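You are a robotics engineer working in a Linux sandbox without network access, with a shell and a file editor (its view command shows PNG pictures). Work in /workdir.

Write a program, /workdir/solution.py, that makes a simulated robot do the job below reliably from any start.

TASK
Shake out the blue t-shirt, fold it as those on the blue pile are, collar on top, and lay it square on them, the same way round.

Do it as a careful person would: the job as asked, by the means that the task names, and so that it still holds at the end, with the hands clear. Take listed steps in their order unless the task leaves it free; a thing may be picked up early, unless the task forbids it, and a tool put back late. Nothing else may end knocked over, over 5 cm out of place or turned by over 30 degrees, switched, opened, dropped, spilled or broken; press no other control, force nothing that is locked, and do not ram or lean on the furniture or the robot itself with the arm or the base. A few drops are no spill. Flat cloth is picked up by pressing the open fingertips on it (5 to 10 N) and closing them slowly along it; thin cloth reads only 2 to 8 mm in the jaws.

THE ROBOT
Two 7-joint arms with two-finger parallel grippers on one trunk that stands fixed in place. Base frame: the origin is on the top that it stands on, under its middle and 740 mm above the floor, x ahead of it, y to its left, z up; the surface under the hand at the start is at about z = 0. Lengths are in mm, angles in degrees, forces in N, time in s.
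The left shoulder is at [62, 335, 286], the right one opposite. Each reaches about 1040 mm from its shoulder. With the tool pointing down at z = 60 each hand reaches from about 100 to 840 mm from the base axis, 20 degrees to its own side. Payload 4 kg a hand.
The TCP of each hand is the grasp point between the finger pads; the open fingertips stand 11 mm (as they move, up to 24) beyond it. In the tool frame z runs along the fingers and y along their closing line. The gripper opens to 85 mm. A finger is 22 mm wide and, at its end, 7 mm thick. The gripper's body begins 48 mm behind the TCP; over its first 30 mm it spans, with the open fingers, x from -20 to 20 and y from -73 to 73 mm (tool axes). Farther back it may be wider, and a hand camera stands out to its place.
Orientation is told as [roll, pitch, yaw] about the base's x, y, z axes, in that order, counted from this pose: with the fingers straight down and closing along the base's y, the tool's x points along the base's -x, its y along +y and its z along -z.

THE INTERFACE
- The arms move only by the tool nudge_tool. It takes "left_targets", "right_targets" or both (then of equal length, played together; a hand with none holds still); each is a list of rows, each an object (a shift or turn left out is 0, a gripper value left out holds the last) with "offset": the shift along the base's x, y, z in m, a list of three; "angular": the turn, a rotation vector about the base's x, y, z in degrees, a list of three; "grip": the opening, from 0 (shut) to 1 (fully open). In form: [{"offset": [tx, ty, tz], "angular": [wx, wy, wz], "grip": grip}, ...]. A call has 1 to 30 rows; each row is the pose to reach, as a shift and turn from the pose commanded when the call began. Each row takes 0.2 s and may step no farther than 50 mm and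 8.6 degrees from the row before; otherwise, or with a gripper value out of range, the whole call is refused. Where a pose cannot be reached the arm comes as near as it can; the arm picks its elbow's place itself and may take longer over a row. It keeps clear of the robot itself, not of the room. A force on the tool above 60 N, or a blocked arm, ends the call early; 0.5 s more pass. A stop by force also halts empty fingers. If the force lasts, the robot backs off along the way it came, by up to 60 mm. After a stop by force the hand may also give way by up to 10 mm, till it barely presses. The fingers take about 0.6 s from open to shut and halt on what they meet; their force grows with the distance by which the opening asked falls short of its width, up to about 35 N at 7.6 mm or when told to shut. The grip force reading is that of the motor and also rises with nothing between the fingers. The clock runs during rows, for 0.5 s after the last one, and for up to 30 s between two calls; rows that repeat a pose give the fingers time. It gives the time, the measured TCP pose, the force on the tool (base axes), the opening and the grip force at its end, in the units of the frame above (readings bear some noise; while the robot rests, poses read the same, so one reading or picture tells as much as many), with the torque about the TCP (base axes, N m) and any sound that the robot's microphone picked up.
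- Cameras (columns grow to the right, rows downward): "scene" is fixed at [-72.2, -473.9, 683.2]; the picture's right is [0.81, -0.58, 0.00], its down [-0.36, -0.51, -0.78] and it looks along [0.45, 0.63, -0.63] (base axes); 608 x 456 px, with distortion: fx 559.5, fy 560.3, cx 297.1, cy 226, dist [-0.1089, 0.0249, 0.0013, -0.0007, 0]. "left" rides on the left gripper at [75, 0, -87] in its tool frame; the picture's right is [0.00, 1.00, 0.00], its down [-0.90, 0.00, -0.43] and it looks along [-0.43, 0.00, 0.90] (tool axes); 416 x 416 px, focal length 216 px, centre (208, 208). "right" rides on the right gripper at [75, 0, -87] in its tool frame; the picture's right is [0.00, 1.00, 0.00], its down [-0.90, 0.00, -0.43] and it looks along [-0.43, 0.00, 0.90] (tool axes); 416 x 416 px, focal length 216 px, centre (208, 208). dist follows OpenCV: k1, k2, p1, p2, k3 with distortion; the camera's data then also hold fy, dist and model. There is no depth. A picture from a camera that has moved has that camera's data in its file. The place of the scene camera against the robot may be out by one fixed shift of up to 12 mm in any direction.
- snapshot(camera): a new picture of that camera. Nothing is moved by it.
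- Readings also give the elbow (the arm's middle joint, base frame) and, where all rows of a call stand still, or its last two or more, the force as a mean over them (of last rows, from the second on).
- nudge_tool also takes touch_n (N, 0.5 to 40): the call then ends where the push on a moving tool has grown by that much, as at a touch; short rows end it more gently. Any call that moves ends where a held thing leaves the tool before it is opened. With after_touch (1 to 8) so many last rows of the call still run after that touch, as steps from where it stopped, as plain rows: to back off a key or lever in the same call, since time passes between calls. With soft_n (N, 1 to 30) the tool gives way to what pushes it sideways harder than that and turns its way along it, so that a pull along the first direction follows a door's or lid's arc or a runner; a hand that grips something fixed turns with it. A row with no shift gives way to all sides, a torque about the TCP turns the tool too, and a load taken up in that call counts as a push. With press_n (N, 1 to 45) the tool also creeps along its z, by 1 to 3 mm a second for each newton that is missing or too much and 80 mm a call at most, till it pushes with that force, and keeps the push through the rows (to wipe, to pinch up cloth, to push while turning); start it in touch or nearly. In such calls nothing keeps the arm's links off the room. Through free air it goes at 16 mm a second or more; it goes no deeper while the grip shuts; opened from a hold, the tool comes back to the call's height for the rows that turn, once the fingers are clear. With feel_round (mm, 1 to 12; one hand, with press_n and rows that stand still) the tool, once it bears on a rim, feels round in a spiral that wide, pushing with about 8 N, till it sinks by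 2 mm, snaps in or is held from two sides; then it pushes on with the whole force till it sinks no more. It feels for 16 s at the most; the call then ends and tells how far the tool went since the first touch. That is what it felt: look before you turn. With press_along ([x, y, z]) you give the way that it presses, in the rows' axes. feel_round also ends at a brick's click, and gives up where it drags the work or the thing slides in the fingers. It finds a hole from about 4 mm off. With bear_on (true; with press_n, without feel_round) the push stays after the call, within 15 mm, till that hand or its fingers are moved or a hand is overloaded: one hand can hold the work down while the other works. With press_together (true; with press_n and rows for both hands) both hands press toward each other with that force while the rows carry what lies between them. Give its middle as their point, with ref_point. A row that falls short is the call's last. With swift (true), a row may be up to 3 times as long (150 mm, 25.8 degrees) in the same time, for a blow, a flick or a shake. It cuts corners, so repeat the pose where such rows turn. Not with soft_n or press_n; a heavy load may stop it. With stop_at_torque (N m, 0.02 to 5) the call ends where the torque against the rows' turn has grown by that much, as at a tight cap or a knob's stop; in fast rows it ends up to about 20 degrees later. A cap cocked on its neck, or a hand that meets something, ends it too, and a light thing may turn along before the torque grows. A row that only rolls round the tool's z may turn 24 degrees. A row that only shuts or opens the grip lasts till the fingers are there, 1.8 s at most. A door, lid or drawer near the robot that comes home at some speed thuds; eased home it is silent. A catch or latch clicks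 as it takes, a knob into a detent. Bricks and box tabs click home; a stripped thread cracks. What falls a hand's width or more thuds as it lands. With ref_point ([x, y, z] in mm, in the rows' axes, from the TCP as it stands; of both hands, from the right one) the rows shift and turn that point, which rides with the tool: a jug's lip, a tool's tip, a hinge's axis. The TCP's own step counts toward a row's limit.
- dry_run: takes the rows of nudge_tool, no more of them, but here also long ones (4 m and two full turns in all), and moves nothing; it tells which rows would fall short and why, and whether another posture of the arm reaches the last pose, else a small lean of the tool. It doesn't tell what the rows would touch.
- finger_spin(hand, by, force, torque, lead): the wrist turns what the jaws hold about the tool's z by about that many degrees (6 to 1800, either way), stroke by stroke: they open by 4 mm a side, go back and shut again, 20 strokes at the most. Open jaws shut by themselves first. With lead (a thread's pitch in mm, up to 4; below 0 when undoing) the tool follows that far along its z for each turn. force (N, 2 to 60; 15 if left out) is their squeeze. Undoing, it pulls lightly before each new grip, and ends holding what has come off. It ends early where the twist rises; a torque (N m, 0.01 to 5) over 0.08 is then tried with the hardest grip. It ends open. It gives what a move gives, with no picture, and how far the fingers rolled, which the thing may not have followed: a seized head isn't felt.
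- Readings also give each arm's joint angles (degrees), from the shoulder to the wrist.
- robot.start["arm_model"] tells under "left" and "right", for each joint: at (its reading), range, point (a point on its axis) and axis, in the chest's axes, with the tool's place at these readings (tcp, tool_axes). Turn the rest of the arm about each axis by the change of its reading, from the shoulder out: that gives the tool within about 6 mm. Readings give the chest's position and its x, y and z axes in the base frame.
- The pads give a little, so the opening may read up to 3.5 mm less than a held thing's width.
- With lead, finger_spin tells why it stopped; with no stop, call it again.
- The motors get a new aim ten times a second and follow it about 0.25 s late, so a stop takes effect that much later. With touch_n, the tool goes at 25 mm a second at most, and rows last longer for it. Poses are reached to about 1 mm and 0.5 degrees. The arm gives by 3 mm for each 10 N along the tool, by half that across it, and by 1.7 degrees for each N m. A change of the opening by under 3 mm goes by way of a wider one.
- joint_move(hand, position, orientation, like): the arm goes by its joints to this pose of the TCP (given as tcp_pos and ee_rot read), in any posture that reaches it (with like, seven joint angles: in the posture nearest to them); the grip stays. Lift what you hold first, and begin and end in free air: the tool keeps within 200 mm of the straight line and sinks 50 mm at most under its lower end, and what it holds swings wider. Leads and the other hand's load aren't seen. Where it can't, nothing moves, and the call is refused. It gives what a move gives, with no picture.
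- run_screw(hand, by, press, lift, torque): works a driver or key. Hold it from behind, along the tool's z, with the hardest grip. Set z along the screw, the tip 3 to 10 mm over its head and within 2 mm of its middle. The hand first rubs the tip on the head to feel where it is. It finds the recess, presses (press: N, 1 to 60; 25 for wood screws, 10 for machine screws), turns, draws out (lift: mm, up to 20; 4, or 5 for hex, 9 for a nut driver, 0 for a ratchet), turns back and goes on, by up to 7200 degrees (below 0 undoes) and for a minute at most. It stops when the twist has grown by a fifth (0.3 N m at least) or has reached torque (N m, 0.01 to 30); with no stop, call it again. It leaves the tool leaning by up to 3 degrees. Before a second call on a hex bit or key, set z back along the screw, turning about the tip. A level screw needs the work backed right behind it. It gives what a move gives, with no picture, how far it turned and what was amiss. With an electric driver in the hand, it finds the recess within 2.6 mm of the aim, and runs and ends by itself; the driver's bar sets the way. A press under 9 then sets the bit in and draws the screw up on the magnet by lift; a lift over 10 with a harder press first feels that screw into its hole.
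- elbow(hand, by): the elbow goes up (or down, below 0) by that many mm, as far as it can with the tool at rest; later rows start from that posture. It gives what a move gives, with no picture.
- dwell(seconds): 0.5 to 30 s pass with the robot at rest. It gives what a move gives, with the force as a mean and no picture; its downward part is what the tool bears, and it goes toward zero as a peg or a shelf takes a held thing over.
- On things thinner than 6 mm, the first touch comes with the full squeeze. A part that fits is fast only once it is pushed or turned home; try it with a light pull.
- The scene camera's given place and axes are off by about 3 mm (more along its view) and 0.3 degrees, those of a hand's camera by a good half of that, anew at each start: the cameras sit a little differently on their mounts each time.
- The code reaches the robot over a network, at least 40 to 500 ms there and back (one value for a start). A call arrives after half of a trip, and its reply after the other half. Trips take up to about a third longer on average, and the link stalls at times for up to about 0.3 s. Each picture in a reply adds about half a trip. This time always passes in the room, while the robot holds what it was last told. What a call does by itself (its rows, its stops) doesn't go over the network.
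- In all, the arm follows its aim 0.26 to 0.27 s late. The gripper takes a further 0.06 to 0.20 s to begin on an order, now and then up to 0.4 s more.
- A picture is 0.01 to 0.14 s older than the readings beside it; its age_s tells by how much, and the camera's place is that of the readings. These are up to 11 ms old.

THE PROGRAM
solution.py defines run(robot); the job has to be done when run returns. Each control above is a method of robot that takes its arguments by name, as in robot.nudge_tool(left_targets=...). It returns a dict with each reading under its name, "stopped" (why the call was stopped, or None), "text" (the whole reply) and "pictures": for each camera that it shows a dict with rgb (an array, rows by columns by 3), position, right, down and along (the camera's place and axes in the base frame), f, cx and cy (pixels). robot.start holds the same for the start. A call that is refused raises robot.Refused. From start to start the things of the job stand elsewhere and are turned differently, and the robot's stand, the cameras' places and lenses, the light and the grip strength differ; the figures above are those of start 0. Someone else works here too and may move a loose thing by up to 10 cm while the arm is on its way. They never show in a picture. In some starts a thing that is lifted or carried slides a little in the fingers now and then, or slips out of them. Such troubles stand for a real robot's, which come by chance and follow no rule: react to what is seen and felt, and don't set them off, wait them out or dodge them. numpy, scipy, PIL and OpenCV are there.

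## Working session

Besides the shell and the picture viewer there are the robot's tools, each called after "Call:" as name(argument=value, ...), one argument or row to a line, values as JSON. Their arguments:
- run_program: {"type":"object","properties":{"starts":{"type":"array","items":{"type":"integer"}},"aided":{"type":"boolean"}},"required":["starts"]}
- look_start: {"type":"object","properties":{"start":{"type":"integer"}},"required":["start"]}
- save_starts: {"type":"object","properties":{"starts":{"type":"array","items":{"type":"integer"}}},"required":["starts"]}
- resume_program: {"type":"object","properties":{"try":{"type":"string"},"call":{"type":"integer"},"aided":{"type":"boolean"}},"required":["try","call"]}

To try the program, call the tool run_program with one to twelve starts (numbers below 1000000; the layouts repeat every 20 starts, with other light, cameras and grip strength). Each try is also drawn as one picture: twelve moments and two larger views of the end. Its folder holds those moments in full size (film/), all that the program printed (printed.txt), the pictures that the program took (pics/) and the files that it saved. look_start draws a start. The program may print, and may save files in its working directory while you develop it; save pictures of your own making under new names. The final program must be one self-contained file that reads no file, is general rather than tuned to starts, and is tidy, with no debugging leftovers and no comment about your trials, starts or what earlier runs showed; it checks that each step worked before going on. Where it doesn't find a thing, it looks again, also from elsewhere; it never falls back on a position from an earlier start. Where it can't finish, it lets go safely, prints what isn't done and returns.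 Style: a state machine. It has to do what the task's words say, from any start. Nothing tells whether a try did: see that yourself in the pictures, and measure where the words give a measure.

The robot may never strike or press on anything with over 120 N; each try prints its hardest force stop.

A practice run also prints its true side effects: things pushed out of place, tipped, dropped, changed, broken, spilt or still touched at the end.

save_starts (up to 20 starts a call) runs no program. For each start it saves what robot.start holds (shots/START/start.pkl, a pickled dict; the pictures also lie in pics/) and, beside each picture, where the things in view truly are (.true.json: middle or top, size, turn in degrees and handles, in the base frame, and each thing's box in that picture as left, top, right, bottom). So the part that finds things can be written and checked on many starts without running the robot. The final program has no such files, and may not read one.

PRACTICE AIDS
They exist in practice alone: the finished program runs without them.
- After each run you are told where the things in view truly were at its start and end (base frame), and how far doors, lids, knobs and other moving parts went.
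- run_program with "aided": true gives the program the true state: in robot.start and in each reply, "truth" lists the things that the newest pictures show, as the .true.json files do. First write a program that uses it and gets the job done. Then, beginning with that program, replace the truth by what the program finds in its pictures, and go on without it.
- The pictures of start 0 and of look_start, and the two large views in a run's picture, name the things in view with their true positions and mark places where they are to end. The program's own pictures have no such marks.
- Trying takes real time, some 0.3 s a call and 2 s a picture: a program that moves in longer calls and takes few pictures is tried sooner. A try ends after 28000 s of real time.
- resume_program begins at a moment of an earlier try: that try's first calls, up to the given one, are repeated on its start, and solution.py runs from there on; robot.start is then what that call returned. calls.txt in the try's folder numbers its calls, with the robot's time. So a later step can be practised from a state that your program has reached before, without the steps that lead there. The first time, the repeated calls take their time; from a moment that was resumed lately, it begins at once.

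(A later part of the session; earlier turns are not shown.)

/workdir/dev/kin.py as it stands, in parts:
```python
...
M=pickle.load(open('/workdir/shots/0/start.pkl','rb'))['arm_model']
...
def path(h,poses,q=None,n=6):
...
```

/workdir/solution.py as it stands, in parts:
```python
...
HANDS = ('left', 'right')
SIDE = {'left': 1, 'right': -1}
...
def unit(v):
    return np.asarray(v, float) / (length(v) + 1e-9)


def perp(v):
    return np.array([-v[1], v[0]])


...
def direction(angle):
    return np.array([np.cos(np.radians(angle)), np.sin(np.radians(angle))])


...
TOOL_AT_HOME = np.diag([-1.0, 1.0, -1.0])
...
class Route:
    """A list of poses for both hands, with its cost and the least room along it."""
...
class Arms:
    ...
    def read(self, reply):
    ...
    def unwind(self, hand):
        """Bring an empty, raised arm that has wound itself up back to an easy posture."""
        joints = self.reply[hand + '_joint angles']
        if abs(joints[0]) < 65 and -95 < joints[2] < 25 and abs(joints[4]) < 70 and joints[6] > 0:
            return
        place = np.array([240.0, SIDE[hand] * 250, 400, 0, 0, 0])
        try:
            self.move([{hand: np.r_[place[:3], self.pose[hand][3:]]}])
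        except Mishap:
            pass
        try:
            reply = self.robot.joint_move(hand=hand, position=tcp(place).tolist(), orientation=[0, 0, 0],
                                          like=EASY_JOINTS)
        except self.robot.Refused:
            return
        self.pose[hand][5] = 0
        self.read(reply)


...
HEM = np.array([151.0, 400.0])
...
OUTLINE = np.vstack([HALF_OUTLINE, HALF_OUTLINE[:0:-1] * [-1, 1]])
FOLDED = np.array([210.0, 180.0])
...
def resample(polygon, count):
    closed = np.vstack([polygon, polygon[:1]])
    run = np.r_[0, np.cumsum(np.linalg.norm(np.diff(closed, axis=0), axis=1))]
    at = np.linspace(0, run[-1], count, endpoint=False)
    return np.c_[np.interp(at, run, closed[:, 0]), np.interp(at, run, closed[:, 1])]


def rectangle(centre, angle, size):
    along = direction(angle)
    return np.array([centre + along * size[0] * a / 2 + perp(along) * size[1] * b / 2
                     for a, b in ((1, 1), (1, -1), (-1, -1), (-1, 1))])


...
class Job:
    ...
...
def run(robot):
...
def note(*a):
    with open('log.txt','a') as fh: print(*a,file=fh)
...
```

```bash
TAIL_BITE = 12.0
PRESS = 6.0
SHAKE = np.array([0.0, -85.0])
CARRY_END = 1


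class Grip:
    """A pinch: the spot where the fingers meet and the line along which they close.

    With outward, the inner finger keeps its place and the outer one sweeps the edge to it.
    """

    def __init__(self, spot, closing, outward=False, height=4.0, jaws=None):
        self.spot, self.closing, self.height = spot, unit(closing), height
        self.jaws = jaws or JAWS
        self.start = spot + (self.closing * self.jaws / 2 if outward else 0)

    def yaws(self, hand, wall, play):
        """The yaws at which a hand has room for this pinch, the easiest first, with their costs."""
        found = []
        for offset in play:
            for turns in range(-2, 3):
                yaw = wrap(heading(self.closing) - 90, 180) + offset + 180 * turns
                if -90 < SIDE[hand] * yaw < 300:
                    poses = np.array([[*self.start, self.height, *(lean * direction(yaw)), yaw]
                                      for lean in range(-49, 50, 7)])
                    room = arm_balls(hand, poses, wall)[1]
                    cost = tightness(room) + (poses[:, 3:5] ** 2).sum(1) / 25 ** 2
                    if room.max() > 2:
                        found.append((cost.min() + abs(offset) / 12 + abs(SIDE[hand] * yaw - 50) / 200, yaw))
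        return sorted(found)[:3]


class Hold:
    """A planned pinch of one hand or both, and the way on from it."""

    def __init__(self, grips, route):
        self.grips, self.route = grips, route
        self.down, self.onward = route.steps[0], route.steps[1:]


class Job:
    def __init__(self, robot):
        self.robot = robot
        self.arms = Arms(robot)
        self.pile = None
        self.shape = None
        self.holder = None
        self.drags = 0
        self.done = None
        self.along = None
        self.rounds = 0

    # -------- looking

    def view_poses(self, hands, shift=(0, 0)):
        return {hand: np.array([295.0 + shift[0], SIDE[hand] * 175 + shift[1], 455, 0, 0, 0]) for hand in hands}

    def look(self, hands=HANDS, shift=(0, 0)):
        """Find the wall, the pile and the shirt from above."""
        poses = self.view_poses(hands, shift)
        self.arms.travel(poses, 85)
        self.pictures = [self.robot.snapshot(camera=hand)['pictures'][hand] for hand in hands]
        self.table, top = Plan(self.pictures, 3), Plan(self.pictures, PILE_TOP - 3)
        if np.isinf(self.arms.wall):
            self.arms.wall = self.table.wall() or np.inf
        stacks = find_stacks(top)
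        if self.pile is not None:
            stacks = [s for s in stacks if length(s.centre - self.pile.centre) < 125
                      and abs(wrap(s.angle - self.pile.angle)) < 35]
        if stacks and self.done != 'placed':
            self.pile = min(stacks, key=lambda s: lookup(top.blue, resample(s.outline(22), 80)).mean())
        if self.pile is None or np.isinf(self.arms.wall):
            return False
        self.shape = Shape(self.table.cloth() & (1 - paint(self.pile.outline(24))))
        for hand in hands:
            self.arms.unwind(hand)
        return self.shape.area > 5000

    def pile_edge(self):
        return max(self.pile.outline()[:, 1].max(), -230.0)

    def off_pile(self, spot):
        return cv2.pointPolygonTest(self.pile.outline().astype(np.float32), tuple(spot), True) < -36

    def shows_print(self):
        bare = cv2.morphologyEx(self.shape.mask & (1 - self.table.blue), cv2.MORPH_OPEN, disc(6))
        return bare.sum() * CELL ** 2 > 500

    # -------- pinching and letting go

    def plan_hold(self, choices, onward=None, play=(0,)):
        """The easiest of the choices, each {hand: Grip}; onward(grips, yaws) gives the way on."""
        best, wall = None, self.arms.wall
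        for grips in choices:
            start = {hand: self.arms.pose[hand] if hand == self.holder else parked(hand) for hand in HANDS}
            for picks in itertools.product(*(grip.yaws(hand, wall, play) for hand, grip in grips.items())):
                yaws = {hand: yaw for hand, (_, yaw) in zip(grips, picks)}
                route = Route(start, wall).add({h: (*g.start, g.height, yaws[h]) for h, g in grips.items()}, True)
                route.cost += sum(cost for cost, _ in picks)
                for spots in onward(grips, yaws) if onward else ():
                    if route.room < 0 or (best and route.cost > best.route.cost):
                        break
                    route.add(spots)
                if route.room >= 0 and (best is None or route.cost < best.route.cost):
                    best = Hold(grips, route)
        return best

    def pinch(self, hold):
        arms, grips = self.arms, hold.grips
        jaws = max(grip.jaws for grip in grips.values())
        above = {hand: pose + [0, 0, 110, 0, 0, 0] for hand, pose in hold.down.items()}
        idle = {hand: parked(hand) for hand in HANDS if hand not in grips and hand != self.holder}
        arms.travel({**above, **idle}, jaws, [{hand: pose + [0, 0, 7, 0, 0, 0] for hand, pose in hold.down.items()}])
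        shut = np.r_[0, 0, np.linspace(0, 1, 7)[1:], 1]
        sweep = {hand: np.r_[grip.spot - grip.start + 0.6 * perp(grip.closing), 0, 0, 0, 0]
                 for hand, grip in grips.items()}
        arms.play([{hand: arms.pose[hand] + part * sweep[hand] for hand in grips} for part in shut],
                  jaws * (1 - shut), press_n=PRESS, press_along=[0, 0, -1])
        self.check_hold(grips)

    def check_hold(self, hands):
        for hand in hands:
            if not self.arms.holds(hand):
                raise Mishap(f'the {hand} hand has no cloth')

    def let_go(self, hands, ahead):
        """Open, and stroke the pinched edge out ahead on the way up."""
        arms = self.arms
        parts = np.linspace(0, 1, 4)[1:]
        rows = [arms.shifted(hands, np.r_[ahead * JAWS / 2 * part, 0]) for part in parts]
        rows += [arms.shifted(hands, np.r_[ahead * (JAWS / 2 + on), up])
                 for on, up in ((0, 0), (0, 0), (12, 1), (24, 3), (30, 20), (30, 60), (25, 100), (20, 130))]
        arms.play(rows, np.r_[4 + (JAWS - 4) * parts, [JAWS] * 8])
        if self.holder in hands:
            self.holder = None

    def shake(self, hands, across):
        swing = np.r_[across * SHAKE[0], SHAKE[1]]
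        self.arms.play([self.arms.shifted(hands, swing * part) for part in (1, 0, 1, 0, 0)], swift=True)
        self.check_hold(hands)

    def follow(self, way, **options):
        route = Route(self.arms.pose, self.arms.wall).extend(way)
        if route.room < -12:
            raise Mishap('the arms have no room for the move')
        return self.arms.move(route.steps, **options)

    # -------- states

    def prepare(self):
        for hand in HANDS:
            self.arms.unwind(hand)
        return self.survey

    def survey(self):
        self.rounds += 1
        if self.rounds > 14:
            return None
        if not any(self.look(shift=shift) for shift in ((0, 0), (-70, 120), (-40, -130))):
            return None
        done, self.done = self.done, None
        if done == 'sides':
            return self.fold_in_half
        if done == 'half':
            return self.place
        self.lie = Lie(self.shape) if self.shape.area > 60000 else None
        if self.lie and self.lie.error < 18:
            self.hold = self.plan_second_fold()
            if self.hold:
                return self.fold_second_side
            self.hold = self.plan_side_hold()
            if self.hold:
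                return self.lay_out
        if done == 'spread':
            self.hold = self.plan_next_corner()
            if self.hold:
                self.pinch(self.hold)
                return self.spread
        return self.pick_up

    def pick_up(self):
        """Pinch a corner of the crumpled shirt with one hand."""
        spots = [(place + 16 * inward, perp(inward), angle / 30) for place, inward, angle in self.shape.corners()]
        for place in resample(self.shape.edge, 10):
            inward = unit(self.shape.centre - place)
            spots.append((place + 30 * inward, perp(inward), 7))
        holds = [(self.plan_hold([{hand: Grip(spot, closing, height=8, jaws=42)}], play=(0, -45, 45, 90)), cost)
                 for spot, closing, cost in spots if self.off_pile(spot) for hand in HANDS]
        holds = [(hold.route.cost + cost + ('right' in hold.grips), hold) for hold, cost in holds if hold]
        if not holds:
            return None
        hold = min(holds, key=lambda h: h[0])[1]
        self.pinch(hold)
        self.holder, = hold.grips
        self.drags = 0
        return self.hang_and_drag

    def hang_and_drag(self):
        """Shake the shirt from one hand and draw it out on the table, so that its lowest point trails."""
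        arms, hand = self.arms, self.holder
        x, edge = arms.wall - 200, self.pile_edge()
        first, last = (edge + 70, edge + 560) if hand == 'left' else (edge + 530, edge + 60)
        start, yaw = arms.pose[hand], SIDE[hand] * 45
        clear = np.r_[np.clip(start[0], 190, x + 60), start[1], 170, start[5]]
        top = np.r_[x, first, 535, yaw]
        arms.travel({other(hand): parked(other(hand))})
        self.follow({hand: spot} for spot in np.linspace(clear, top, 4))
        self.shake([hand], np.array([1.0, 0]))
        self.follow({hand: spot} for spot in np.linspace(np.r_[x, first, 480, yaw], np.r_[x, last, 16, yaw], 5))
        self.check_hold([hand])
        self.drags += 1
        return self.take_tail

    def take_tail(self):
        """Pinch the trailing tip with the free hand."""
        hand, held = other(self.holder), self.arms.pose[self.holder][:2]
        if not self.look([hand], (0, np.clip(held[1] + SIDE[hand] * 420, -200, 300) - SIDE[hand] * 175)):
            raise Mishap('the shirt is not in view')
        reach = np.linalg.norm(self.shape.edge - held, axis=1)
        far = self.shape.edge[np.argmax(reach)]
        tips = [c for c in self.shape.corners() if length(c[0] - held) > reach.max() - 45]
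        tips = sorted(tips, key=lambda c: 0.5 * c[2] - length(c[0] - held)) + [(far, unit(held - far), 180)]
        for place, inward, _ in tips:
            grip = Grip(place + TAIL_BITE * inward, perp(inward), height=5)
            hold = self.off_pile(grip.spot) and self.plan_hold([{hand: grip}], play=(0, -30, 30, 90))
            if hold:
                break
        else:
            raise Mishap('the trailing tip is out of reach')
        self.pinch(hold)
        if self.drags >= 4 or (self.drags >= 2 and reach.max() > 390):
            self.holder = None
            return self.spread
        self.let_go([self.holder], np.zeros(2))
        self.holder = hand
        return self.hang_and_drag

    @staticmethod
    def pair(middle, angle, width, heights, yaws):
        """Spots of both hands on a line through middle that heads from the right hand to the left."""
        return {hand: (*(middle + direction(angle) * SIDE[hand] * width / 2), heights[hand], yaws[hand])
                for hand in HANDS}

    def lift_way(self, spots, yaws, middle, angle, width, heights, end_yaws):
        """The way from two pinched spots up to where the shirt hangs."""
        line = spots['left'] - spots['right']
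        first = np.r_[(spots['left'] + spots['right']) / 2, 90 + wrap(heading(line) - 90), length(line) - 10,
                      130, 130, yaws['left'], yaws['right']]
        last = np.r_[middle, angle, width, heights['left'], heights['right'], end_yaws['left'], end_yaws['right']]
        way = []
        for part in np.linspace(0, 1, 5):
            k = first + (last - first) * np.r_[[part] * 4, [min(1, 1.4 * part)] * 2, part, part]
            way.append(self.pair(k[:2], k[2], k[3], dict(zip(HANDS, k[4:6])), dict(zip(HANDS, k[6:]))))
        return way

    def spread(self):
        """Stretch the shirt between both hands, shake it and lay it down."""
        arms = self.arms
        spots = {hand: arms.pose[hand][:2] for hand in HANDS}
        line = spots['left'] - spots['right']
        turn = -wrap(heading(line) - 90)
        yaws = {hand: SIDE[hand] * np.clip(SIDE[hand] * (arms.pose[hand][5] + turn), 10, 200) for hand in HANDS}
        middle = np.array([arms.wall - 250, self.pile_edge() + 290])
        heights = dict.fromkeys(HANDS, 430.0)
        self.follow(self.lift_way(spots, {hand: arms.pose[hand][5] for hand in HANDS},
                                  middle, 90, max(length(line) - 10, 210), heights, yaws))
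        self.follow([self.pair(middle, 90, 530, heights, yaws)], stride=15, touch_n=2.5, may_stop=True)
        self.check_hold(HANDS)
        width = length(arms.pose['left'][:3] - arms.pose['right'][:3]) - 14
        self.follow([self.pair(middle, 90, width, heights, yaws)])
        self.shake(HANDS, np.array([1.0, 0]))
        lay = ((max(arms.wall - 430, 170), 400), (arms.wall - 260, 250), (arms.wall - 135, 90), (arms.wall - 100, 12))
        self.follow(self.pair(np.array([x, middle[1]]), 90, width, dict.fromkeys(HANDS, z), yaws) for x, z in lay)
        self.check_hold(HANDS)
        self.ends = [arms.pose[hand][:2] for hand in HANDS]
        self.let_go(HANDS, np.array([0.3, 0]))
        self.done = 'spread'
        return self.survey

    def plan_next_corner(self):
        """Plan to hold the corner that hung lowest and the more pointed end of the fold."""
        shape = self.shape
        line = unit(self.ends[0] - self.ends[1])
        depth = [(abs((c[0] - self.ends[0]) @ perp(line)) - c[2] / 2, c) for c in shape.corners(115)]
        if not depth or max(d for d, _ in depth) < 110:
            return None
        place, inward, _ = max(depth, key=lambda d: d[0])[1]
        low = Grip(place + TAIL_BITE * inward, perp(inward))
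        tips = [(shape.outermost(sign * line), -sign * line) for sign in (1, -1)]
        for tip, inward in sorted(tips, key=lambda t: (np.linalg.norm(shape.edge - t[0], axis=1) < 110).sum()):
            end = Grip(tip + TAIL_BITE * inward, perp(inward))
            first, second = sorted((low, end), key=lambda grip: -grip.spot[1])
            hold = self.off_pile(end.spot) and self.plan_hold([{'left': first, 'right': second}], play=(0, -30, 30))
            if hold:
                return hold
        return None

    def corner_grip(self, corner):
        """A pinch on a corner of the shirt as it lies, or None if other cloth is in the way."""
        lie, sign = self.lie, np.sign(corner[0])
        place = lie.place(corner)
        if abs(lie.beyond_fold(corner)) < 45:
            line = perp(direction(lie.figures[2]))
            line *= np.sign(line @ (place - self.shape.centre))
            tip = self.shape.outermost(line, place, 80)
            return None if tip is None else Grip(tip - TAIL_BITE * line, perp(line))
        if lie.bareness(corner) < 12:
            return None
        outward, down = (unit(lie.place(corner + step) - place) for step in ([sign, 0], [0, 1]))
        is_hem = corner[1] > 300
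        tip = self.shape.outermost(unit(outward + down) if is_hem else unit(outward - 0.15 * down), place, 45)
        if tip is None:
            return None
        return Grip(tip - BITE * outward + (-12 if is_hem else 4) * down, outward, outward=True)

    def bed(self):
        """Where the middle of the collar is to lie for folding; the hem then points to the wall."""
        return np.array([max(self.arms.wall - 500, 70.0), max(self.pile_edge() + 135, -45.0)])

    def side_ways(self, grips, yaws, sleeve_hand):
        """The ways by which a hold on one side lifts the shirt, and lays it with that side folded in."""
        hem_hand, bed = other(sleeve_hand), self.bed()
        held = {sleeve_hand: SLEEVE + [-BITE, 4], hem_hand: HEM + [-BITE, -12]}
        angle = 180 if sleeve_hand == 'left' else 0
        spots = {hand: grip.spot for hand, grip in grips.items()}
        turn = angle - 90 - wrap(heading(spots['left'] - spots['right']) - 90)
        end_yaws = {hand: yaws[hand] + turn - (wrap(yaws[hand] + turn, 180) if abs(wrap(yaws[hand] + turn, 180)) < 50
                                               else 0) for hand in HANDS}

        def at(line, slope, back=0.0, flat=1.0, lift=0.0):
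            """Both hands, with the cloth rising at a slope from a line of the shirt that is on the table."""
            run, rise = direction(slope)
            return {hand: (bed[0] + v, bed[1] - line - (u - line) * run + back,
                           (u - line) * rise * flat + lift, end_yaws[hand]) for hand, (u, v) in held.items()}
        hang = at(-SLEEVE[0], 90, 30, lift=30)
        lift = self.lift_way(spots, yaws, np.mean([hang[hand][:2] for hand in HANDS], 0), angle,
                             HEM[1] - SLEEVE[1] - 40, {hand: hang[hand][2] for hand in HANDS}, end_yaws)
        lay = [at(-SLEEVE[0], 88, 30, lift=5), at(-200, 68, 20), at(-130, 55, 10), at(-50, 48), at(30, 45),
               at(SIDE_FOLD, 45, lift=6)]
        fold = [at(SIDE_FOLD, slope, flat=0.85, lift=lift)
                for slope, lift in ((70, 8), (100, 10), (130, 12), (155, 14), (180, 16))]
        return lift, [hang], lay, fold

    def plan_side_hold(self):
        best = None
        for sign in (1, -1):
            sleeve, hem = (self.corner_grip(corner * [sign, 1]) for corner in (SLEEVE, HEM))
            if not (sleeve and hem and self.off_pile(sleeve.spot) and self.off_pile(hem.spot)):
                continue
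            for hand in HANDS:
                if SIDE[hand] * unit(sleeve.spot - hem.spot)[1] < -0.55:
                    continue
                hold = self.plan_hold([{hand: sleeve, other(hand): hem}],
                                      lambda grips, yaws: sum(self.side_ways(grips, yaws, hand), []), (0, -25, 25))
                if hold and (best is None or hold.route.cost < best.route.cost):
                    best, self.sleeve_hand = hold, hand
        return best

    def lay_out(self):
        """Lift the shirt by one side, shake it, draw it out flat and fold that side in."""
        self.pinch(self.hold)
        yaws = {hand: pose[5] for hand, pose in self.hold.down.items()}
        lift, hang, lay, fold = self.side_ways(self.hold.grips, yaws, self.sleeve_hand)
        self.follow(lift)
        self.follow(hang, stride=15, touch_n=3, may_stop=True)
        self.shake(HANDS, np.array([0, -1.0]))
        self.follow(lay, stride=35)
        self.follow(fold, stride=25)
        self.check_hold(HANDS)
        self.let_go(HANDS, np.array([0, 1.0]))
        return self.survey

    @staticmethod
    def fold_way(grips, yaws, point, outward, height):
        """The way that turns the pinched spots over the line through point, square to outward."""
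        way = []
        for slope in (25, 55, 90, 125, 155, 180):
            run, rise = direction(slope)
            spots = {}
            for hand, grip in grips.items():
                radius = (grip.spot - point) @ outward
                spots[hand] = (*(grip.spot - outward * radius * (1 - run)),
                               0.85 * radius * rise + 6 + (height - 6) * slope / 180, yaws[hand])
            way.append(spots)
        return way

    def plan_second_fold(self):
        """Plan the second side fold, if the shirt lies flat, face down, with the first one made."""
        lie = self.lie
        sign = 1 if abs(lie.beyond_fold(np.array([100.0, 200]))) < abs(lie.beyond_fold(np.array([-100.0, 200]))) else -1
        errors = [lie.beyond_fold(np.array([sign * SIDE_FOLD, v])) for v in (20, 400)]
        if lie.error > 9 or max(np.abs(errors)) > 25 or self.shows_print():
            return None
        sleeve, hem = (self.corner_grip(corner * [-sign, 1]) for corner in (SLEEVE, HEM))
        if not (sleeve and hem):
            return None
        point = lie.place(np.array([-sign * SIDE_FOLD, 200]))
        outward = hem.closing
        self.along = unit(lie.place(np.array([0.0, 300])) - lie.place(np.array([0.0, 100])))
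        return self.plan_hold([{hand: sleeve, other(hand): hem} for hand in HANDS],
                              lambda grips, yaws: self.fold_way(grips, yaws, point, outward, 18), (0, -25, 25))

    def fold_second_side(self):
        self.fold(self.hold)
        self.done = 'sides'
        return self.survey

    def fold(self, hold):
        self.pinch(hold)
        self.arms.move(hold.onward, stride=25)
        self.check_hold(HANDS)
        self.let_go(HANDS, -hold.grips['left'].closing)

    def end_grips(self, outward, bite, height, jaws=None):
        """Pinches by the two corners at one end of the folded shirt."""
        edge, across = self.shape.edge, perp(outward)
        across *= np.sign(across[1])
        near = edge[edge @ outward > (edge @ outward).max() - 70] @ across
        middle, half = (near.max() + near.min()) / 2, np.ptp(near) / 2
        grips = {}
        for hand in HANDS:
            side = middle + SIDE[hand] * (half - 20)
            end = (edge[np.abs(edge @ across - side) < 8] @ outward).max()
            grips[hand] = Grip(side * across + (end - bite) * outward, outward, True, height, jaws)
        return grips

    def square_up(self):
        """Correct the direction from collar to hem by the folded shirt's outline."""
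        angle = cv2.minAreaRect(self.shape.hull)[2]
        self.along = direction(heading(self.along) + wrap(angle - heading(self.along), 90))

    def fold_in_half(self):
        self.square_up()
        point = self.along * ((self.shape.edge @ self.along).min() + HALF_FOLD)
        hold = self.plan_hold([self.end_grips(self.along, BITE, 8)],
                              lambda grips, yaws: self.fold_way(grips, yaws, point, self.along, 24), (0, -25, 25))
        if not hold:
            return self.pick_up
        self.fold(hold)
        self.done = 'half'
        return self.survey

    def place(self):
        self.square_up()
        pile, bite = self.pile, 32.0
        grips = self.end_grips(CARRY_END * self.along, bite, 16, 46)
        spots = {hand: grip.spot for hand, grip in grips.items()}
        width = length(spots['left'] - spots['right'])
        ahead = -CARRY_END * direction(pile.angle)
        hanging = FOLDED[0] - bite
        tail = pile.centre - ahead * FOLDED[0] / 2

        def ways(_, yaws):
            turn = wrap(pile.angle + 90 - heading(spots['left'] - spots['right']))
            end_yaws = {hand: yaws[hand] + turn for hand in HANDS}

            def at(on, up):
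                return self.pair(tail + ahead * on, pile.angle + 90, width,
                                 dict.fromkeys(HANDS, PILE_TOP + up), end_yaws)
            lift = [{hand: (*(spots[hand] - grips[hand].closing * back), z, yaws[hand]) for hand in HANDS}
                    for back, z in ((20, 90), (70, 190), (90, PILE_TOP + hanging + 40))]
            return lift + [at(-15, hanging + 40), at(-15, hanging + 5), at(40, hanging - 15), at(110, 105),
                           at(hanging - 15, 55), at(hanging, 18)]
        hold = self.plan_hold([grips], ways, (0, -25, 25))
        if not hold:
            return None
        self.pinch(hold)
        self.arms.move(hold.onward[:4], stride=30)
        self.check_hold(HANDS)
        self.arms.move(hold.onward[4:], stride=22)
        self.let_go(HANDS, ahead)
        self.done = 'placed'
        return self.check

    def check(self):
        self.look(shift=(0, -120))
        return None

    def recover(self):
        """Get the hands free and up again, keeping a hold that one hand still has in the air."""
        arms = self.arms
        self.done = None
        self.rounds += 0.5
        holding = [hand for hand in HANDS if arms.holds(hand)]
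        aloft = [hand for hand in holding if arms.pose[hand][2] > 120]
        self.holder = aloft[0] if aloft and self.rounds < 14 else None
        for hand in HANDS:
            if hand != self.holder:
                try:
                    arms.move([arms.shifted([hand], [0, 0, 0])], 45)
                    arms.move([arms.shifted([hand], [0, 0, max(0, 140 - arms.pose[hand][2])])])
                except Mishap:
                    pass
        if self.holder:
            self.drags = 1
            return self.hang_and_drag
        return self.survey

    def run(self):
        state = self.prepare
        while state:
            try:
                state = state()
            except (Mishap, self.robot.Refused) as trouble:
                print(f'{state.__name__}: {trouble}')
                state = self.recover


def run(robot):
    Job(robot).run()
E
cat > dev/hook.py <<'E'

# ======== development hook
import time, os, pickle, functools, traceback
def note(*a):
    with open('log.txt','a') as fh: print(*a,file=fh)
K=int(os.getcwd().split('start')[-1].split('_')[0]) if 'start' in os.getcwd() else 0
CUR={'state':'','n':0,'k':0,'w':time.time(),'cpu':time.process_time(),'job':None}
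class Spy:
    def __init__(s,r): s.r=r; s.start=r.start; s.Refused=r.Refused
    def __getattr__(s,name):
        def call(**kw):
            cpu=time.process_time()-CUR['cpu']; w=time.time()
            try: l=getattr(s.r,name)(**kw)
            except s.Refused as e:
                note('REFUSED',name,e); raise
            CUR['n']+=1; CUR['cpu']=time.process_time()
            if name=='snapshot': return l
            if name=='dry_run': note('   dry',l['text'][:600]); return l
            f=lambda v:' '.join(f'{a:.0f}' for a in v)
            n=len(kw.get('left_targets',kw.get('right_targets',[])))
            o=f"{CUR['n']} [{CUR['state']}] {name[:5]}{n}{''.join(k[0].upper() for k in ('press_n','touch_n','swift') if k in kw)} t={l['t']} w={time.time()-w:.0f} c={cpu:.1f}"
            for h in HANDS:
                o+=f" | {h[0].upper()} {f(l[h+'_tcp_pos'])} r {f(l[h+'_ee_rot'])} F {f(l[h+'_force'])} o={l[h+'_opening']} q {f(l[h+'_joint angles'])}"
            extra=[x for x in l['text'].split('\n') if x and not x.startswith(('t:','left_','right_','chest','stopped')) and 'joints allow' not in x]
            note(o+(' STOP '+l['stopped'][:130] if l['stopped'] else '')+''.join('\n   !! '+x[:300] for x in extra))
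            return l
        return call
def wrapm(cls,name,before=None,after=None):
    f=getattr(cls,name)
    @functools.wraps(f)
    def g(s,*a,**k):
        if before: before(s,*a,**k)
        try: r=f(s,*a,**k)
        except Mishap as e: note('MISHAP in',name,e); raise
        if after: after(s,r,*a,**k)
        return r
    setattr(cls,name,g)
def flush_pic():
    if 'im' in CUR: cv2.imwrite(f"o{CUR['k']}.png",CUR['im'])
def label(t):
    if 'im' in CUR:
        CUR['row']+=1; cv2.putText(CUR['im'],t,(112,22+14*CUR['row']+40),0,.42,(0,0,255),1); flush_pic()
def after_look(s,r,*a,**k):
    CUR['k']+=1; CUR['row']=0
    pickle.dump(dict(pictures=s.pictures,pose=s.arms.pose,done=s.done,holder=s.holder,wall=s.arms.wall,n=CUR['n'],along=s.along,pile=s.pile and (s.pile.centre,s.pile.angle)),open(f"look{CUR['k']}.pkl",'wb'))
    CUR['im']=im=canvas(s.table if s.done!='placed' else Plan(s.pictures,55))
    if s.pile: poly(im,s.pile.outline(),(0,255,0))
    note('LOOK',CUR['k'],'call',CUR['n'],'wall',s.arms.wall,'pile',s.pile and (s.pile.centre.round(),round(s.pile.angle,1)),'area',s.shape and s.shape.area)
    flush_pic()
def after_lie(s,r,*a):
    note('LIE',round(s.error,1),s.figures.round())
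    if 'im' in CUR: draw_lie(CUR['im'],s); label(f'err {s.error:.1f} {s.figures[:2].round()}')
def before_pinch(s,hold):
    note('PINCH room',round(hold.route.room),'cost',round(hold.route.cost,1),{h:p.round().tolist() for h,p in hold.down.items()})
    if 'im' in CUR:
        for h,g in hold.grips.items():
            d=direction(hold.down[h][5]+90)
            poly(CUR['im'],[g.start-d*g.jaws/2,g.start+d*g.jaws/2],(0,255,255) if h=='left' else (255,0,255),False)
        flush_pic()
def entering(name):
    def f(s,*a,**k):
        CUR['state']=name; note('==',name)
        if name!='survey': label(name)
    return f
def shots(*cams):
    def f(s,*a,**k):
        if CUR['state'] in SHOT_STATES:
            for c in cams: s.robot.snapshot(camera=c)
    return f
SHOT_STATES=('lay_out','fold_second_side','fold_in_half','place','spread')
wrapm(Job,'look',after=after_look); wrapm(Lie,'__init__',after=after_lie); wrapm(Job,'pinch',before_pinch)
wrapm(Job,'check_hold',after=shots('scene'))
for _n in STATES: wrapm(Job,_n,entering(_n))
def run(robot):
    variant()
    job=Job(Spy(robot)); CUR['job']=job
    try:
        if 'resume' in globals(): resume(job)
        job.run()
    except Exception:
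        note(traceback.format_exc()); raise
E
cat > dev/v0.py <<'E'
STATES='prepare survey pick_up hang_and_drag take_tail spread lay_out fold_second_side fold_in_half place check recover'.split()
def variant(): pass
E
cat > mk.sh <<'E'
#!/bin/bash
cd /workdir
if [ -z "$1" ]; then cat src/p0_head.py src/p1_motion.py src/p2_vision.py src/p3_task.py > solution.py
else cat src/p0_head.py src/p1_motion.py src/p2_vision.py src/p3_task.py dev/show.py dev/$1.py dev/hook.py > solution.py; fi
python -m py_compile solution.py; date
E
./mk.sh v0
```

```text
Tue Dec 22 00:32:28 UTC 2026
```

```bash
cd /workdir && cat > dev/fake.py <<'E'
import sys,os,shutil,numpy as np,cv2
sys.path.insert(0,'/workdir/dev')
import kin
from scipy.spatial.transform import Rotation as R
px_,py_=float(sys.argv[1]),float(sys.argv[2]); mirror=int(sys.argv[3]); 
d=f'/workdir/fake/f{int(px_)}_{int(-py_)}_{mirror}_start0'; shutil.rmtree(d,ignore_errors=True); os.makedirs(d); os.chdir(d)
exec(open('/workdir/solution.py').read())
class Ref(Exception): pass
class Fake:
    Refused=Ref
    def __init__(s):
        s.p={'left':np.array([368.,79,328]),'right':np.array([min(495,px_+120),-301,278.])}; s.q={h:R.identity() for h in HANDS}; s.o={h:85. for h in HANDS}; s.t=0
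        s.j={h:np.array(kin.M[h]['at'],float) for h in HANDS}
        s.polys=[np.array([[-100,-60],[20,-100],[100,50],[-80,100]])+[px_-200,80]]; s.face=False; s.lays=0; s.top=None
        s.start=s.reply()
    def reply(s,stopped=None):
        r={'t':round(s.t,1),'stopped':stopped,'text':''}
        for h in HANDS:
            r[h+'_tcp_pos']=s.p[h].tolist(); r[h+'_ee_rot']=s.q[h].as_euler('xyz',degrees=True).tolist(); r[h+'_force']=[0,0,0]; r[h+'_opening']=round(max(s.o[h],4),1); r[h+'_joint angles']=[0,0,-20,90,0,90,100]
        return r
    def nudge_tool(s,swift=False,touch_n=None,**k):
        stop=None
        T={h:k[h+'_targets'] for h in HANDS if h+'_targets' in k}; n=len(next(iter(T.values()))); assert 1<=n<=30
        p0={h:s.p[h].copy() for h in T}; q0=dict(s.q); m=3 if swift else 1
        for i in range(n):
            for h in T:
                r=T[h][i]; p=p0[h]+1000*np.array(r['offset']); q=R.from_rotvec(r['angular'],degrees=True)*q0[h]
                assert np.linalg.norm(p-s.p[h])<=50*m and np.degrees((q*s.q[h].inv()).magnitude())<=8.6*m,(i,p,s.p[h])
                s.p[h]=p; s.q[h]=q
                if 'grip' in r: assert 0<=r['grip']<=1; s.o[h]=r['grip']*85
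            s.t+=.2
            if touch_n and CUR['state']=='spread' and np.linalg.norm(s.p['left']-s.p['right'])>455: stop='changed by as much as was asked'; break
        s.t+=.5
        return s.reply(stop)
    def snapshot(s,camera):
        if camera=='scene': return {}
        h=camera; A=s.q[h].as_matrix()@TOOL_AT_HOME; job=CUR['job']; st=CUR['state']; last=getattr(s,'st',None)
        c=dict(position=s.p[h]+A@[75,0,-87],right=A@[0,1,0],down=A@[-.903,0,-.43],along=A@[-.43,0,.903],f=216.,cx=208.,cy=208.)
        im=np.full((416,416,3),(200,195,180),np.uint8)
        def fill(P,z,col):
            D=np.c_[P,np.full(len(P),z)]-c['position']; w=np.maximum(D@c['along'],20)
            cv2.fillPoly(im,[np.round(8*np.c_[207.5+216*D@c['right']/w,207.5+216*D@c['down']/w]).astype(np.int32)],col,cv2.LINE_AA,3)
        def prt(mid,ang,z):
            fill(rectangle(mid,ang,(90,142)),z,(220,210,180))
            for k in (1,-1): fill(mid+k*28*direction(ang+90)+15*direction(np.arange(0,360,20)).T,z,(210,100,30))
        W=px_+220; fill(np.array([[W,-900],[W,900],[2000,900],[2000,-900]]),0,(130,115,80))
        B=(50,95,135); fill(rectangle(np.array([px_,py_]),1,FOLDED),39,B); prt(np.array([px_-50,py_]),1,39)
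        for P in s.polys: fill(P,3,B)
        if s.face: prt(s.face[0],0,3)
        c['rgb']=im; return {'pictures':{h:c}}
F=Fake()
def clipped(sign,n,d):
    P=resample(OUTLINE,400); k=P@n-d; Q=P[sign*k>=0]; return Q
def ev(name):
    def f(job,r,*a):
        if name=='hang_and_drag':
            p=job.arms.pose[job.holder][:2]; k=SIDE[job.holder]
            F.polys=[p+np.array([[0,0],[60,-200*k],[40,-400*k],[0,-450*k],[-50,-380*k],[-50,-200*k]])]
        if name=='spread':
            a,b=job.ends[::mirror]; H=HEM-[10,10]; S=np.array([-190.,85]); t=unit(S-H); n=perp(t); e=unit(b-a)
            F.polys=[a+np.outer((Q-H)@t,e)+np.outer(np.abs((Q-H)@n),[-1,0]) for Q in (clipped(k,n,H@n) for k in (1,-1))]
        if name=='lay_out':
            bed=job.bed(); Q=clipped(-1,np.array([1.,0]),89); F.polys=[bed+np.c_[Q[:,1],-Q[:,0]]]; F.lays+=1; F.face=F.lays==1 and (bed+[155,0],)
        if name=='fold_second_side': F.polys=[rectangle(job.bed()+[200,0],0,(400,178))]
        if name=='fold_in_half': F.polys=[rectangle(job.bed()+[105,0],0,(210,178))]
    return f
for n in ('hang_and_drag','spread','lay_out','fold_second_side','fold_in_half'): wrapm(Job,n,after=ev(n))
_ext=Route.extend
def ext(s,way):
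    r=_ext(s,way)
    if r.room<8: note('   tight',round(r.room),[{h:p.round().tolist() for h,p in st.items()} for st in r.steps])
    return r
Route.extend=ext
run(F)
E
python dev/fake.py 305 -265 1; cut -c1-150 fake/f305_265_1_start0/log.txt | sed 's/ F 0 0 0//g; s/ q 0 0 -20 90 0 90 100//g'
```

```text
== prepare
== survey
1 [survey] nudge7 t=1.9 w=0 c=0.0 | L 295 175 478 r 0 0 0 o=85.0 | R 295 -175 478 r 0 0 0 o=85.0 q 0 0 -20 90 0 
LOOK 1 call 3 wall 520.0 pile (array([ 305., -264.]), 1.1) area 22816.0
== pick_up
PINCH room 25 cost 0.8 {'left': [189.0, 122.0, 8.0, 13.0, 5.0, 21.0]}
4 [pick_up] nudge12 t=4.8 w=0 c=1.0 | L 194 124 37 r 0 14 21 o=42.0 | R 390 -490 353 r 0 0 -50 o=42.0 q 0 0 -20 
5 [pick_up] nudge9P t=7.1 w=0 c=0.0 | L 195 125 37 r 0 14 21 o=4 | R 390 -490 353 r 0 0 -50 o=42.0 q 0 0 -20 90 
== hang_and_drag
6 [hang_and_drag] nudge1 t=7.8 w=0 c=0.0 | L 195 125 37 r 0 14 21 o=4 | R 390 -490 353 r 0 0 -50 o=42.0 q 0 0 -2
7 [hang_and_drag] nudge16 t=11.5 w=0 c=0.0 | L 320 -94 557 r -14 14 43 o=4 | R 390 -490 353 r 0 0 -50 o=42.0 q 0
8 [hang_and_drag] nudge5S t=13.0 w=0 c=0.0 | L 320 -94 557 r -14 14 43 o=4 | R 390 -490 353 r 0 0 -50 o=42.0 q 0
9 [hang_and_drag] nudge18 t=17.1 w=0 c=0.0 | L 320 392 39 r -7 7 45 o=4 | R 390 -490 353 r 0 0 -50 o=42.0 q 0 0 
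== take_tail
10 [take_tail] nudge11 t=19.8 w=0 c=0.0 | L 320 392 39 r -7 7 45 o=4 | R 295 -32 478 r 0 0 0 o=85.0 q 0 0 -20 90
LOOK 2 call 11 wall 520.0 pile (array([ 305., -264.]), 1.1) area 33656.0
PINCH room 55 cost 0.2 {'right': [320.0, -48.0, 5.0, -0.0, -0.0, -91.0]}
12 [take_tail] nudge17 t=23.7 w=0 c=0.2 | L 320 392 39 r -7 7 45 o=4 | R 320 -48 35 r 0 0 -91 o=34.0 q 0 0 -20 9
13 [take_tail] nudge9P t=26.0 w=0 c=0.0 | L 320 392 39 r -7 7 45 o=4 | R 320 -49 35 r 0 0 -91 o=4 q 0 0 -20 90 0
14 [take_tail] nudge11 t=28.7 w=0 c=0.0 | L 320 392 169 r -7 7 45 o=34.0 | R 320 -49 35 r 0 0 -91 o=4 q 0 0 -20 
== hang_and_drag
15 [hang_and_drag] nudge6 t=30.4 w=0 c=0.0 | L 390 490 353 r -0 0 50 o=34.0 | R 320 -49 35 r 0 0 -91 o=4 q 0 0 -
16 [hang_and_drag] nudge21 t=35.1 w=0 c=0.0 | L 390 490 353 r -0 0 50 o=34.0 | R 316 340 549 r 46 26 -34 o=4 q 0
17 [hang_and_drag] nudge5S t=36.6 w=0 c=0.0 | L 390 490 353 r -0 0 50 o=34.0 | R 316 340 549 r 46 26 -34 o=4 q 0
18 [hang_and_drag] nudge18 t=40.7 w=0 c=0.0 | L 390 490 353 r -0 0 50 o=34.0 | R 320 -116 39 r 7 7 -45 o=4 q 0 0
== take_tail
19 [take_tail] nudge8 t=42.8 w=0 c=0.0 | L 295 300 478 r -0 0 -0 o=85.0 | R 320 -116 39 r 7 7 -45 o=4 q 0 0 -20 
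LOOK 3 call 20 wall 520.0 pile (array([ 305., -264.]), 1.1) area 33696.0
PINCH room 28 cost 0.8 {'left': [320.0, 324.0, 5.0, 0.0, -14.0, 91.0]}
21 [take_tail] nudge17 t=46.7 w=0 c=0.3 | L 320 318 34 r -0 -14 91 o=34.0 | R 320 -116 39 r 7 7 -45 o=4 q 0 0 -2
22 [take_tail] nudge9P t=49.0 w=0 c=0.0 | L 320 319 34 r -0 -14 91 o=4 | R 320 -116 39 r 7 7 -45 o=4 q 0 0 -20 9
== spread
23 [spread] nudge13 t=52.1 w=0 c=0.1 | L 270 327 453 r -0 -10 92 o=4 | R 270 -99 453 r 7 7 -45 o=4 q 0 0 -20 90 
24 [spread] nudge4T t=53.0 w=0 c=0.0 | L 270 353 453 r -0 -10 92 o=4 | R 270 -125 453 r 7 7 -45 o=4 q 0 0 -20 90
26 [spread] nudge2 t=53.9 w=0 c=0.0 | L 270 346 453 r -0 -10 92 o=4 | R 270 -114 453 r 0 0 -45 o=4 q 0 0 -20 90 
27 [spread] nudge5S t=55.4 w=0 c=0.0 | L 270 346 453 r -0 -10 92 o=4 | R 270 -114 453 r 0 0 -45 o=4 q 0 0 -20 90
29 [spread] nudge14 t=58.7 w=0 c=0.1 | L 420 346 35 r -0 -10 92 o=4 | R 420 -114 35 r 0 0 -45 o=4 q 0 0 -20 90 0
31 [spread] nudge11 t=61.4 w=0 c=0.0 | L 431 346 165 r -0 -10 92 o=34.0 | R 431 -114 165 r 0 0 -45 o=34.0 q 0 0 
== survey
32 [survey] nudge14 t=64.7 w=0 c=0.0 | L 295 175 478 r -0 -0 -0 o=85.0 | R 295 -175 478 r -0 -0 0 o=85.0 q 0 0 -
LOOK 4 call 34 wall 520.0 pile (array([ 305., -264.]), 1.1) area 83168.0
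LIE 0.9 [ 133.   42. -180.  420.  117.]
== lay_out
PINCH room 18 cost 17.5 {'right': [167.0, 233.0, 4.0, 15.0, 14.0, -137.0], 'left': [418.0, 349.0, 4.0, 0.0, 0.0, 65.0]}
35 [lay_out] nudge23 t=69.8 w=0 c=7.5 | L 418 349 34 r -0 -0 65 o=34.0 | R 173 238 32 r -0 -21 -137 o=34.0 q 0 0
36 [lay_out] nudge9P t=72.1 w=0 c=0.0 | L 418 348 34 r -0 -0 65 o=4 | R 184 226 32 r -0 -21 -137 o=4 q 0 0 -20 9
38 [lay_out] nudge15 t=75.6 w=0 c=0.1 | L 442 239 415 r -10 -10 1 o=4 | R 206 227 506 r -20 -0 -180 o=4 q 0 0 -2
39 [lay_out] nudge1T t=76.3 w=0 c=0.0 | L 454 239 415 r -10 -10 1 o=4 | R 194 227 506 r -20 0 180 o=4 q 0 0 -20 
40 [lay_out] nudge5S t=77.8 w=0 c=0.0 | L 454 239 415 r -10 -10 1 o=4 | R 194 227 506 r -20 0 180 o=4 q 0 0 -20 
42 [lay_out] nudge22 t=82.7 w=0 c=0.1 | L 454 -145 51 r -10 -10 1 o=4 | R 198 -209 115 r 10 -10 179 o=4 q 0 0 -2
43 [lay_out] nudge12 t=85.6 w=0 c=0.1 | L 454 -94 39 r -0 -10 0 o=4 | R 194 -3 39 r 0 -0 180 o=4 q 0 0 -20 90 0 
45 [lay_out] nudge11 t=88.3 w=0 c=0.0 | L 454 -57 169 r -0 -10 0 o=34.0 | R 194 34 169 r 0 -0 180 o=34.0 q 0 0 -
== survey
46 [survey] nudge23 t=93.4 w=0 c=0.0 | L 397 427 332 r -1 -1 44 o=85.0 | R 283 -151 442 r 0 -0 -21 o=85.0 q 0 0 
47 [survey] nudge11 t=96.1 w=0 c=0.0 | L 295 175 478 r -0 -0 0 o=85.0 | R 295 -175 478 r -0 0 0 o=85.0 q 0 0 -20
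LOOK 5 call 49 wall 520.0 pile (array([ 305., -264.]), 1.1) area 99848.0
LIE 0.9 [ 180.  -85.   90.  271. -124.]
== lay_out
PINCH room 18 cost 16.5 {'right': [194.0, 189.0, 4.0, 7.0, 0.0, 0.0], 'left': [456.0, 99.0, 4.0, -14.0, -0.0, 0.0]}
50 [lay_out] nudge26 t=101.8 w=0 c=5.2 | L 450 99 33 r -0 -14 0 o=34.0 | R 197 189 34 r -0 7 0 o=34.0 q 0 0 -20 
51 [lay_out] nudge9P t=104.1 w=0 c=0.0 | L 450 82 33 r -0 -14 0 o=4 | R 196 172 34 r -0 7 0 o=4 q 0 0 -20 90 0 9
53 [lay_out] nudge14 t=107.4 w=0 c=0.1 | L 442 235 416 r 0 -10 -0 o=4 | R 202 227 505 r 20 -10 -2 o=4 q 0 0 -20 
54 [lay_out] nudge2T t=108.3 w=0 c=0.0 | L 454 235 416 r 0 -10 -0 o=4 | R 194 227 506 r 20 -0 -0 o=4 q 0 0 -20 9
55 [lay_out] nudge5S t=109.8 w=0 c=0.0 | L 454 235 416 r 0 -10 -0 o=4 | R 194 227 506 r 20 -0 -0 o=4 q 0 0 -20 9
57 [lay_out] nudge21 t=114.5 w=0 c=0.2 | L 454 -145 51 r -10 -10 1 o=4 | R 198 -209 115 r -10 10 -1 o=4 q 0 0 -2
58 [lay_out] nudge12 t=117.4 w=0 c=0.1 | L 454 -94 39 r -0 -10 -0 o=4 | R 194 -3 39 r -0 0 0 o=4 q 0 0 -20 90 0 
60 [lay_out] nudge11 t=120.1 w=0 c=0.0 | L 454 -57 169 r -0 -10 -0 o=34.0 | R 194 34 169 r -0 0 0 o=34.0 q 0 0 -
== survey
61 [survey] nudge10 t=122.6 w=0 c=0.0 | L 295 175 478 r -0 -0 0 o=85.0 | R 295 -175 478 r -0 0 0 o=85.0 q 0 0 -2
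LOOK 6 call 63 wall 520.0 pile (array([ 305., -264.]), 1.1) area 99848.0
LIE 0.9 [ 180.  -85.   90.  271. -124.]
== fold_second_side
PINCH room 20 cost 4.4 {'right': [194.0, 189.0, 4.0, 7.0, 0.0, 0.0], 'left': [456.0, 99.0, 4.0, -14.0, -0.0, 0.0]}
64 [fold_second_side] nudge26 t=128.3 w=0 c=2.0 | L 450 99 33 r -0 -14 0 o=34.0 | R 197 189 34 r -0 7 0 o=34.0 q
65 [fold_second_side] nudge9P t=130.6 w=0 c=0.0 | L 450 82 33 r -0 -14 0 o=4 | R 196 172 34 r -0 7 0 o=4 q 0 0 -
67 [fold_second_side] nudge16 t=134.3 w=0 c=0.0 | L 452 20 41 r -0 -10 0 o=4 | R 195 -71 41 r -0 0 0 o=4 q 0 0 -
69 [fold_second_side] nudge11 t=137.0 w=0 c=0.0 | L 452 -17 171 r -0 -10 0 o=34.0 | R 195 -108 171 r -0 0 0 o=34
== survey
70 [survey] nudge10 t=139.5 w=0 c=0.0 | L 295 175 478 r -0 -0 0 o=85.0 | R 295 -175 478 r -0 0 0 o=85.0 q 0 0 -2
LOOK 7 call 72 wall 520.0 pile (array([ 305., -264.]), 1.1) area 71984.0
== fold_in_half
PINCH room 7 cost 20.0 {'left': [457.0, 32.0, 8.0, -3.0, -6.0, 65.0], 'right': [457.0, -106.0, 8.0, -15.0, -32.0, -115.0]}
73 [fold_in_half] nudge21 t=144.2 w=0 c=1.1 | L 456 29 38 r -0 -7 65 o=34.0 | R 451 -118 34 r 0 35 -115 o=34.0 q
74 [fold_in_half] nudge9P t=146.5 w=0 c=0.0 | L 439 30 38 r -0 -7 65 o=4 | R 434 -117 34 r 0 35 -115 o=4 q 0 0 -
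76 [fold_in_half] nudge21 t=151.2 w=0 c=0.0 | L 124 36 46 r 5 13 66 o=4 | R 131 -110 44 r -31 -3 -114 o=4 q 0 0 
78 [fold_in_half] nudge11 t=153.9 w=0 c=0.0 | L 87 36 176 r 5 13 66 o=34.0 | R 94 -110 174 r -31 -3 -114 o=34.0 
== survey
79 [survey] nudge18 t=158.0 w=0 c=0.0 | L 295 175 478 r 0 0 0 o=85.0 | R 295 -175 478 r -0 -0 -0 o=85.0 q 0 0 -2
LOOK 8 call 81 wall 520.0 pile (array([ 305., -264.]), 1.1) area 37784.0
== place
PINCH room 19 cost 14.3 {'left': [271.0, 32.0, 16.0, 15.0, 32.0, 65.0], 'right': [271.0, -106.0, 16.0, -3.0, -6.0, -115.0]}
82 [place] nudge20 t=162.5 w=0 c=2.0 | L 277 44 42 r 0 35 65 o=46.0 | R 270 -109 46 r -0 7 -115 o=46.0 q 0 0 -20
83 [place] nudge9P t=164.8 w=0 c=0.0 | L 254 45 42 r 0 35 65 o=4 | R 247 -108 46 r -0 7 -115 o=4 q 0 0 -20 90 0 
85 [place] nudge22 t=169.7 w=0 c=0.0 | L 420 -189 282 r -13 5 65 o=4 | R 426 -335 283 r -4 9 -114 o=4 q 0 0 -20 
87 [place] nudge16 t=173.4 w=0 c=0.0 | L 231 -193 83 r -4 9 66 o=4 | R 241 -338 81 r -22 1 -114 o=4 q 0 0 -20 90
88 [place] nudge11 t=176.1 w=0 c=0.0 | L 194 -193 213 r -4 9 66 o=34.0 | R 204 -339 211 r -22 1 -114 o=34.0 q 0 
== check
89 [check] nudge17 t=180.0 w=0 c=0.0 | L 295 55 478 r -0 0 -0 o=85.0 | R 295 -295 478 r -0 0 0 o=85.0 q 0 0 -20 
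LOOK 9 call 91 wall 520.0 pile (array([ 305., -264.]), 1.1) area 37784.0
```

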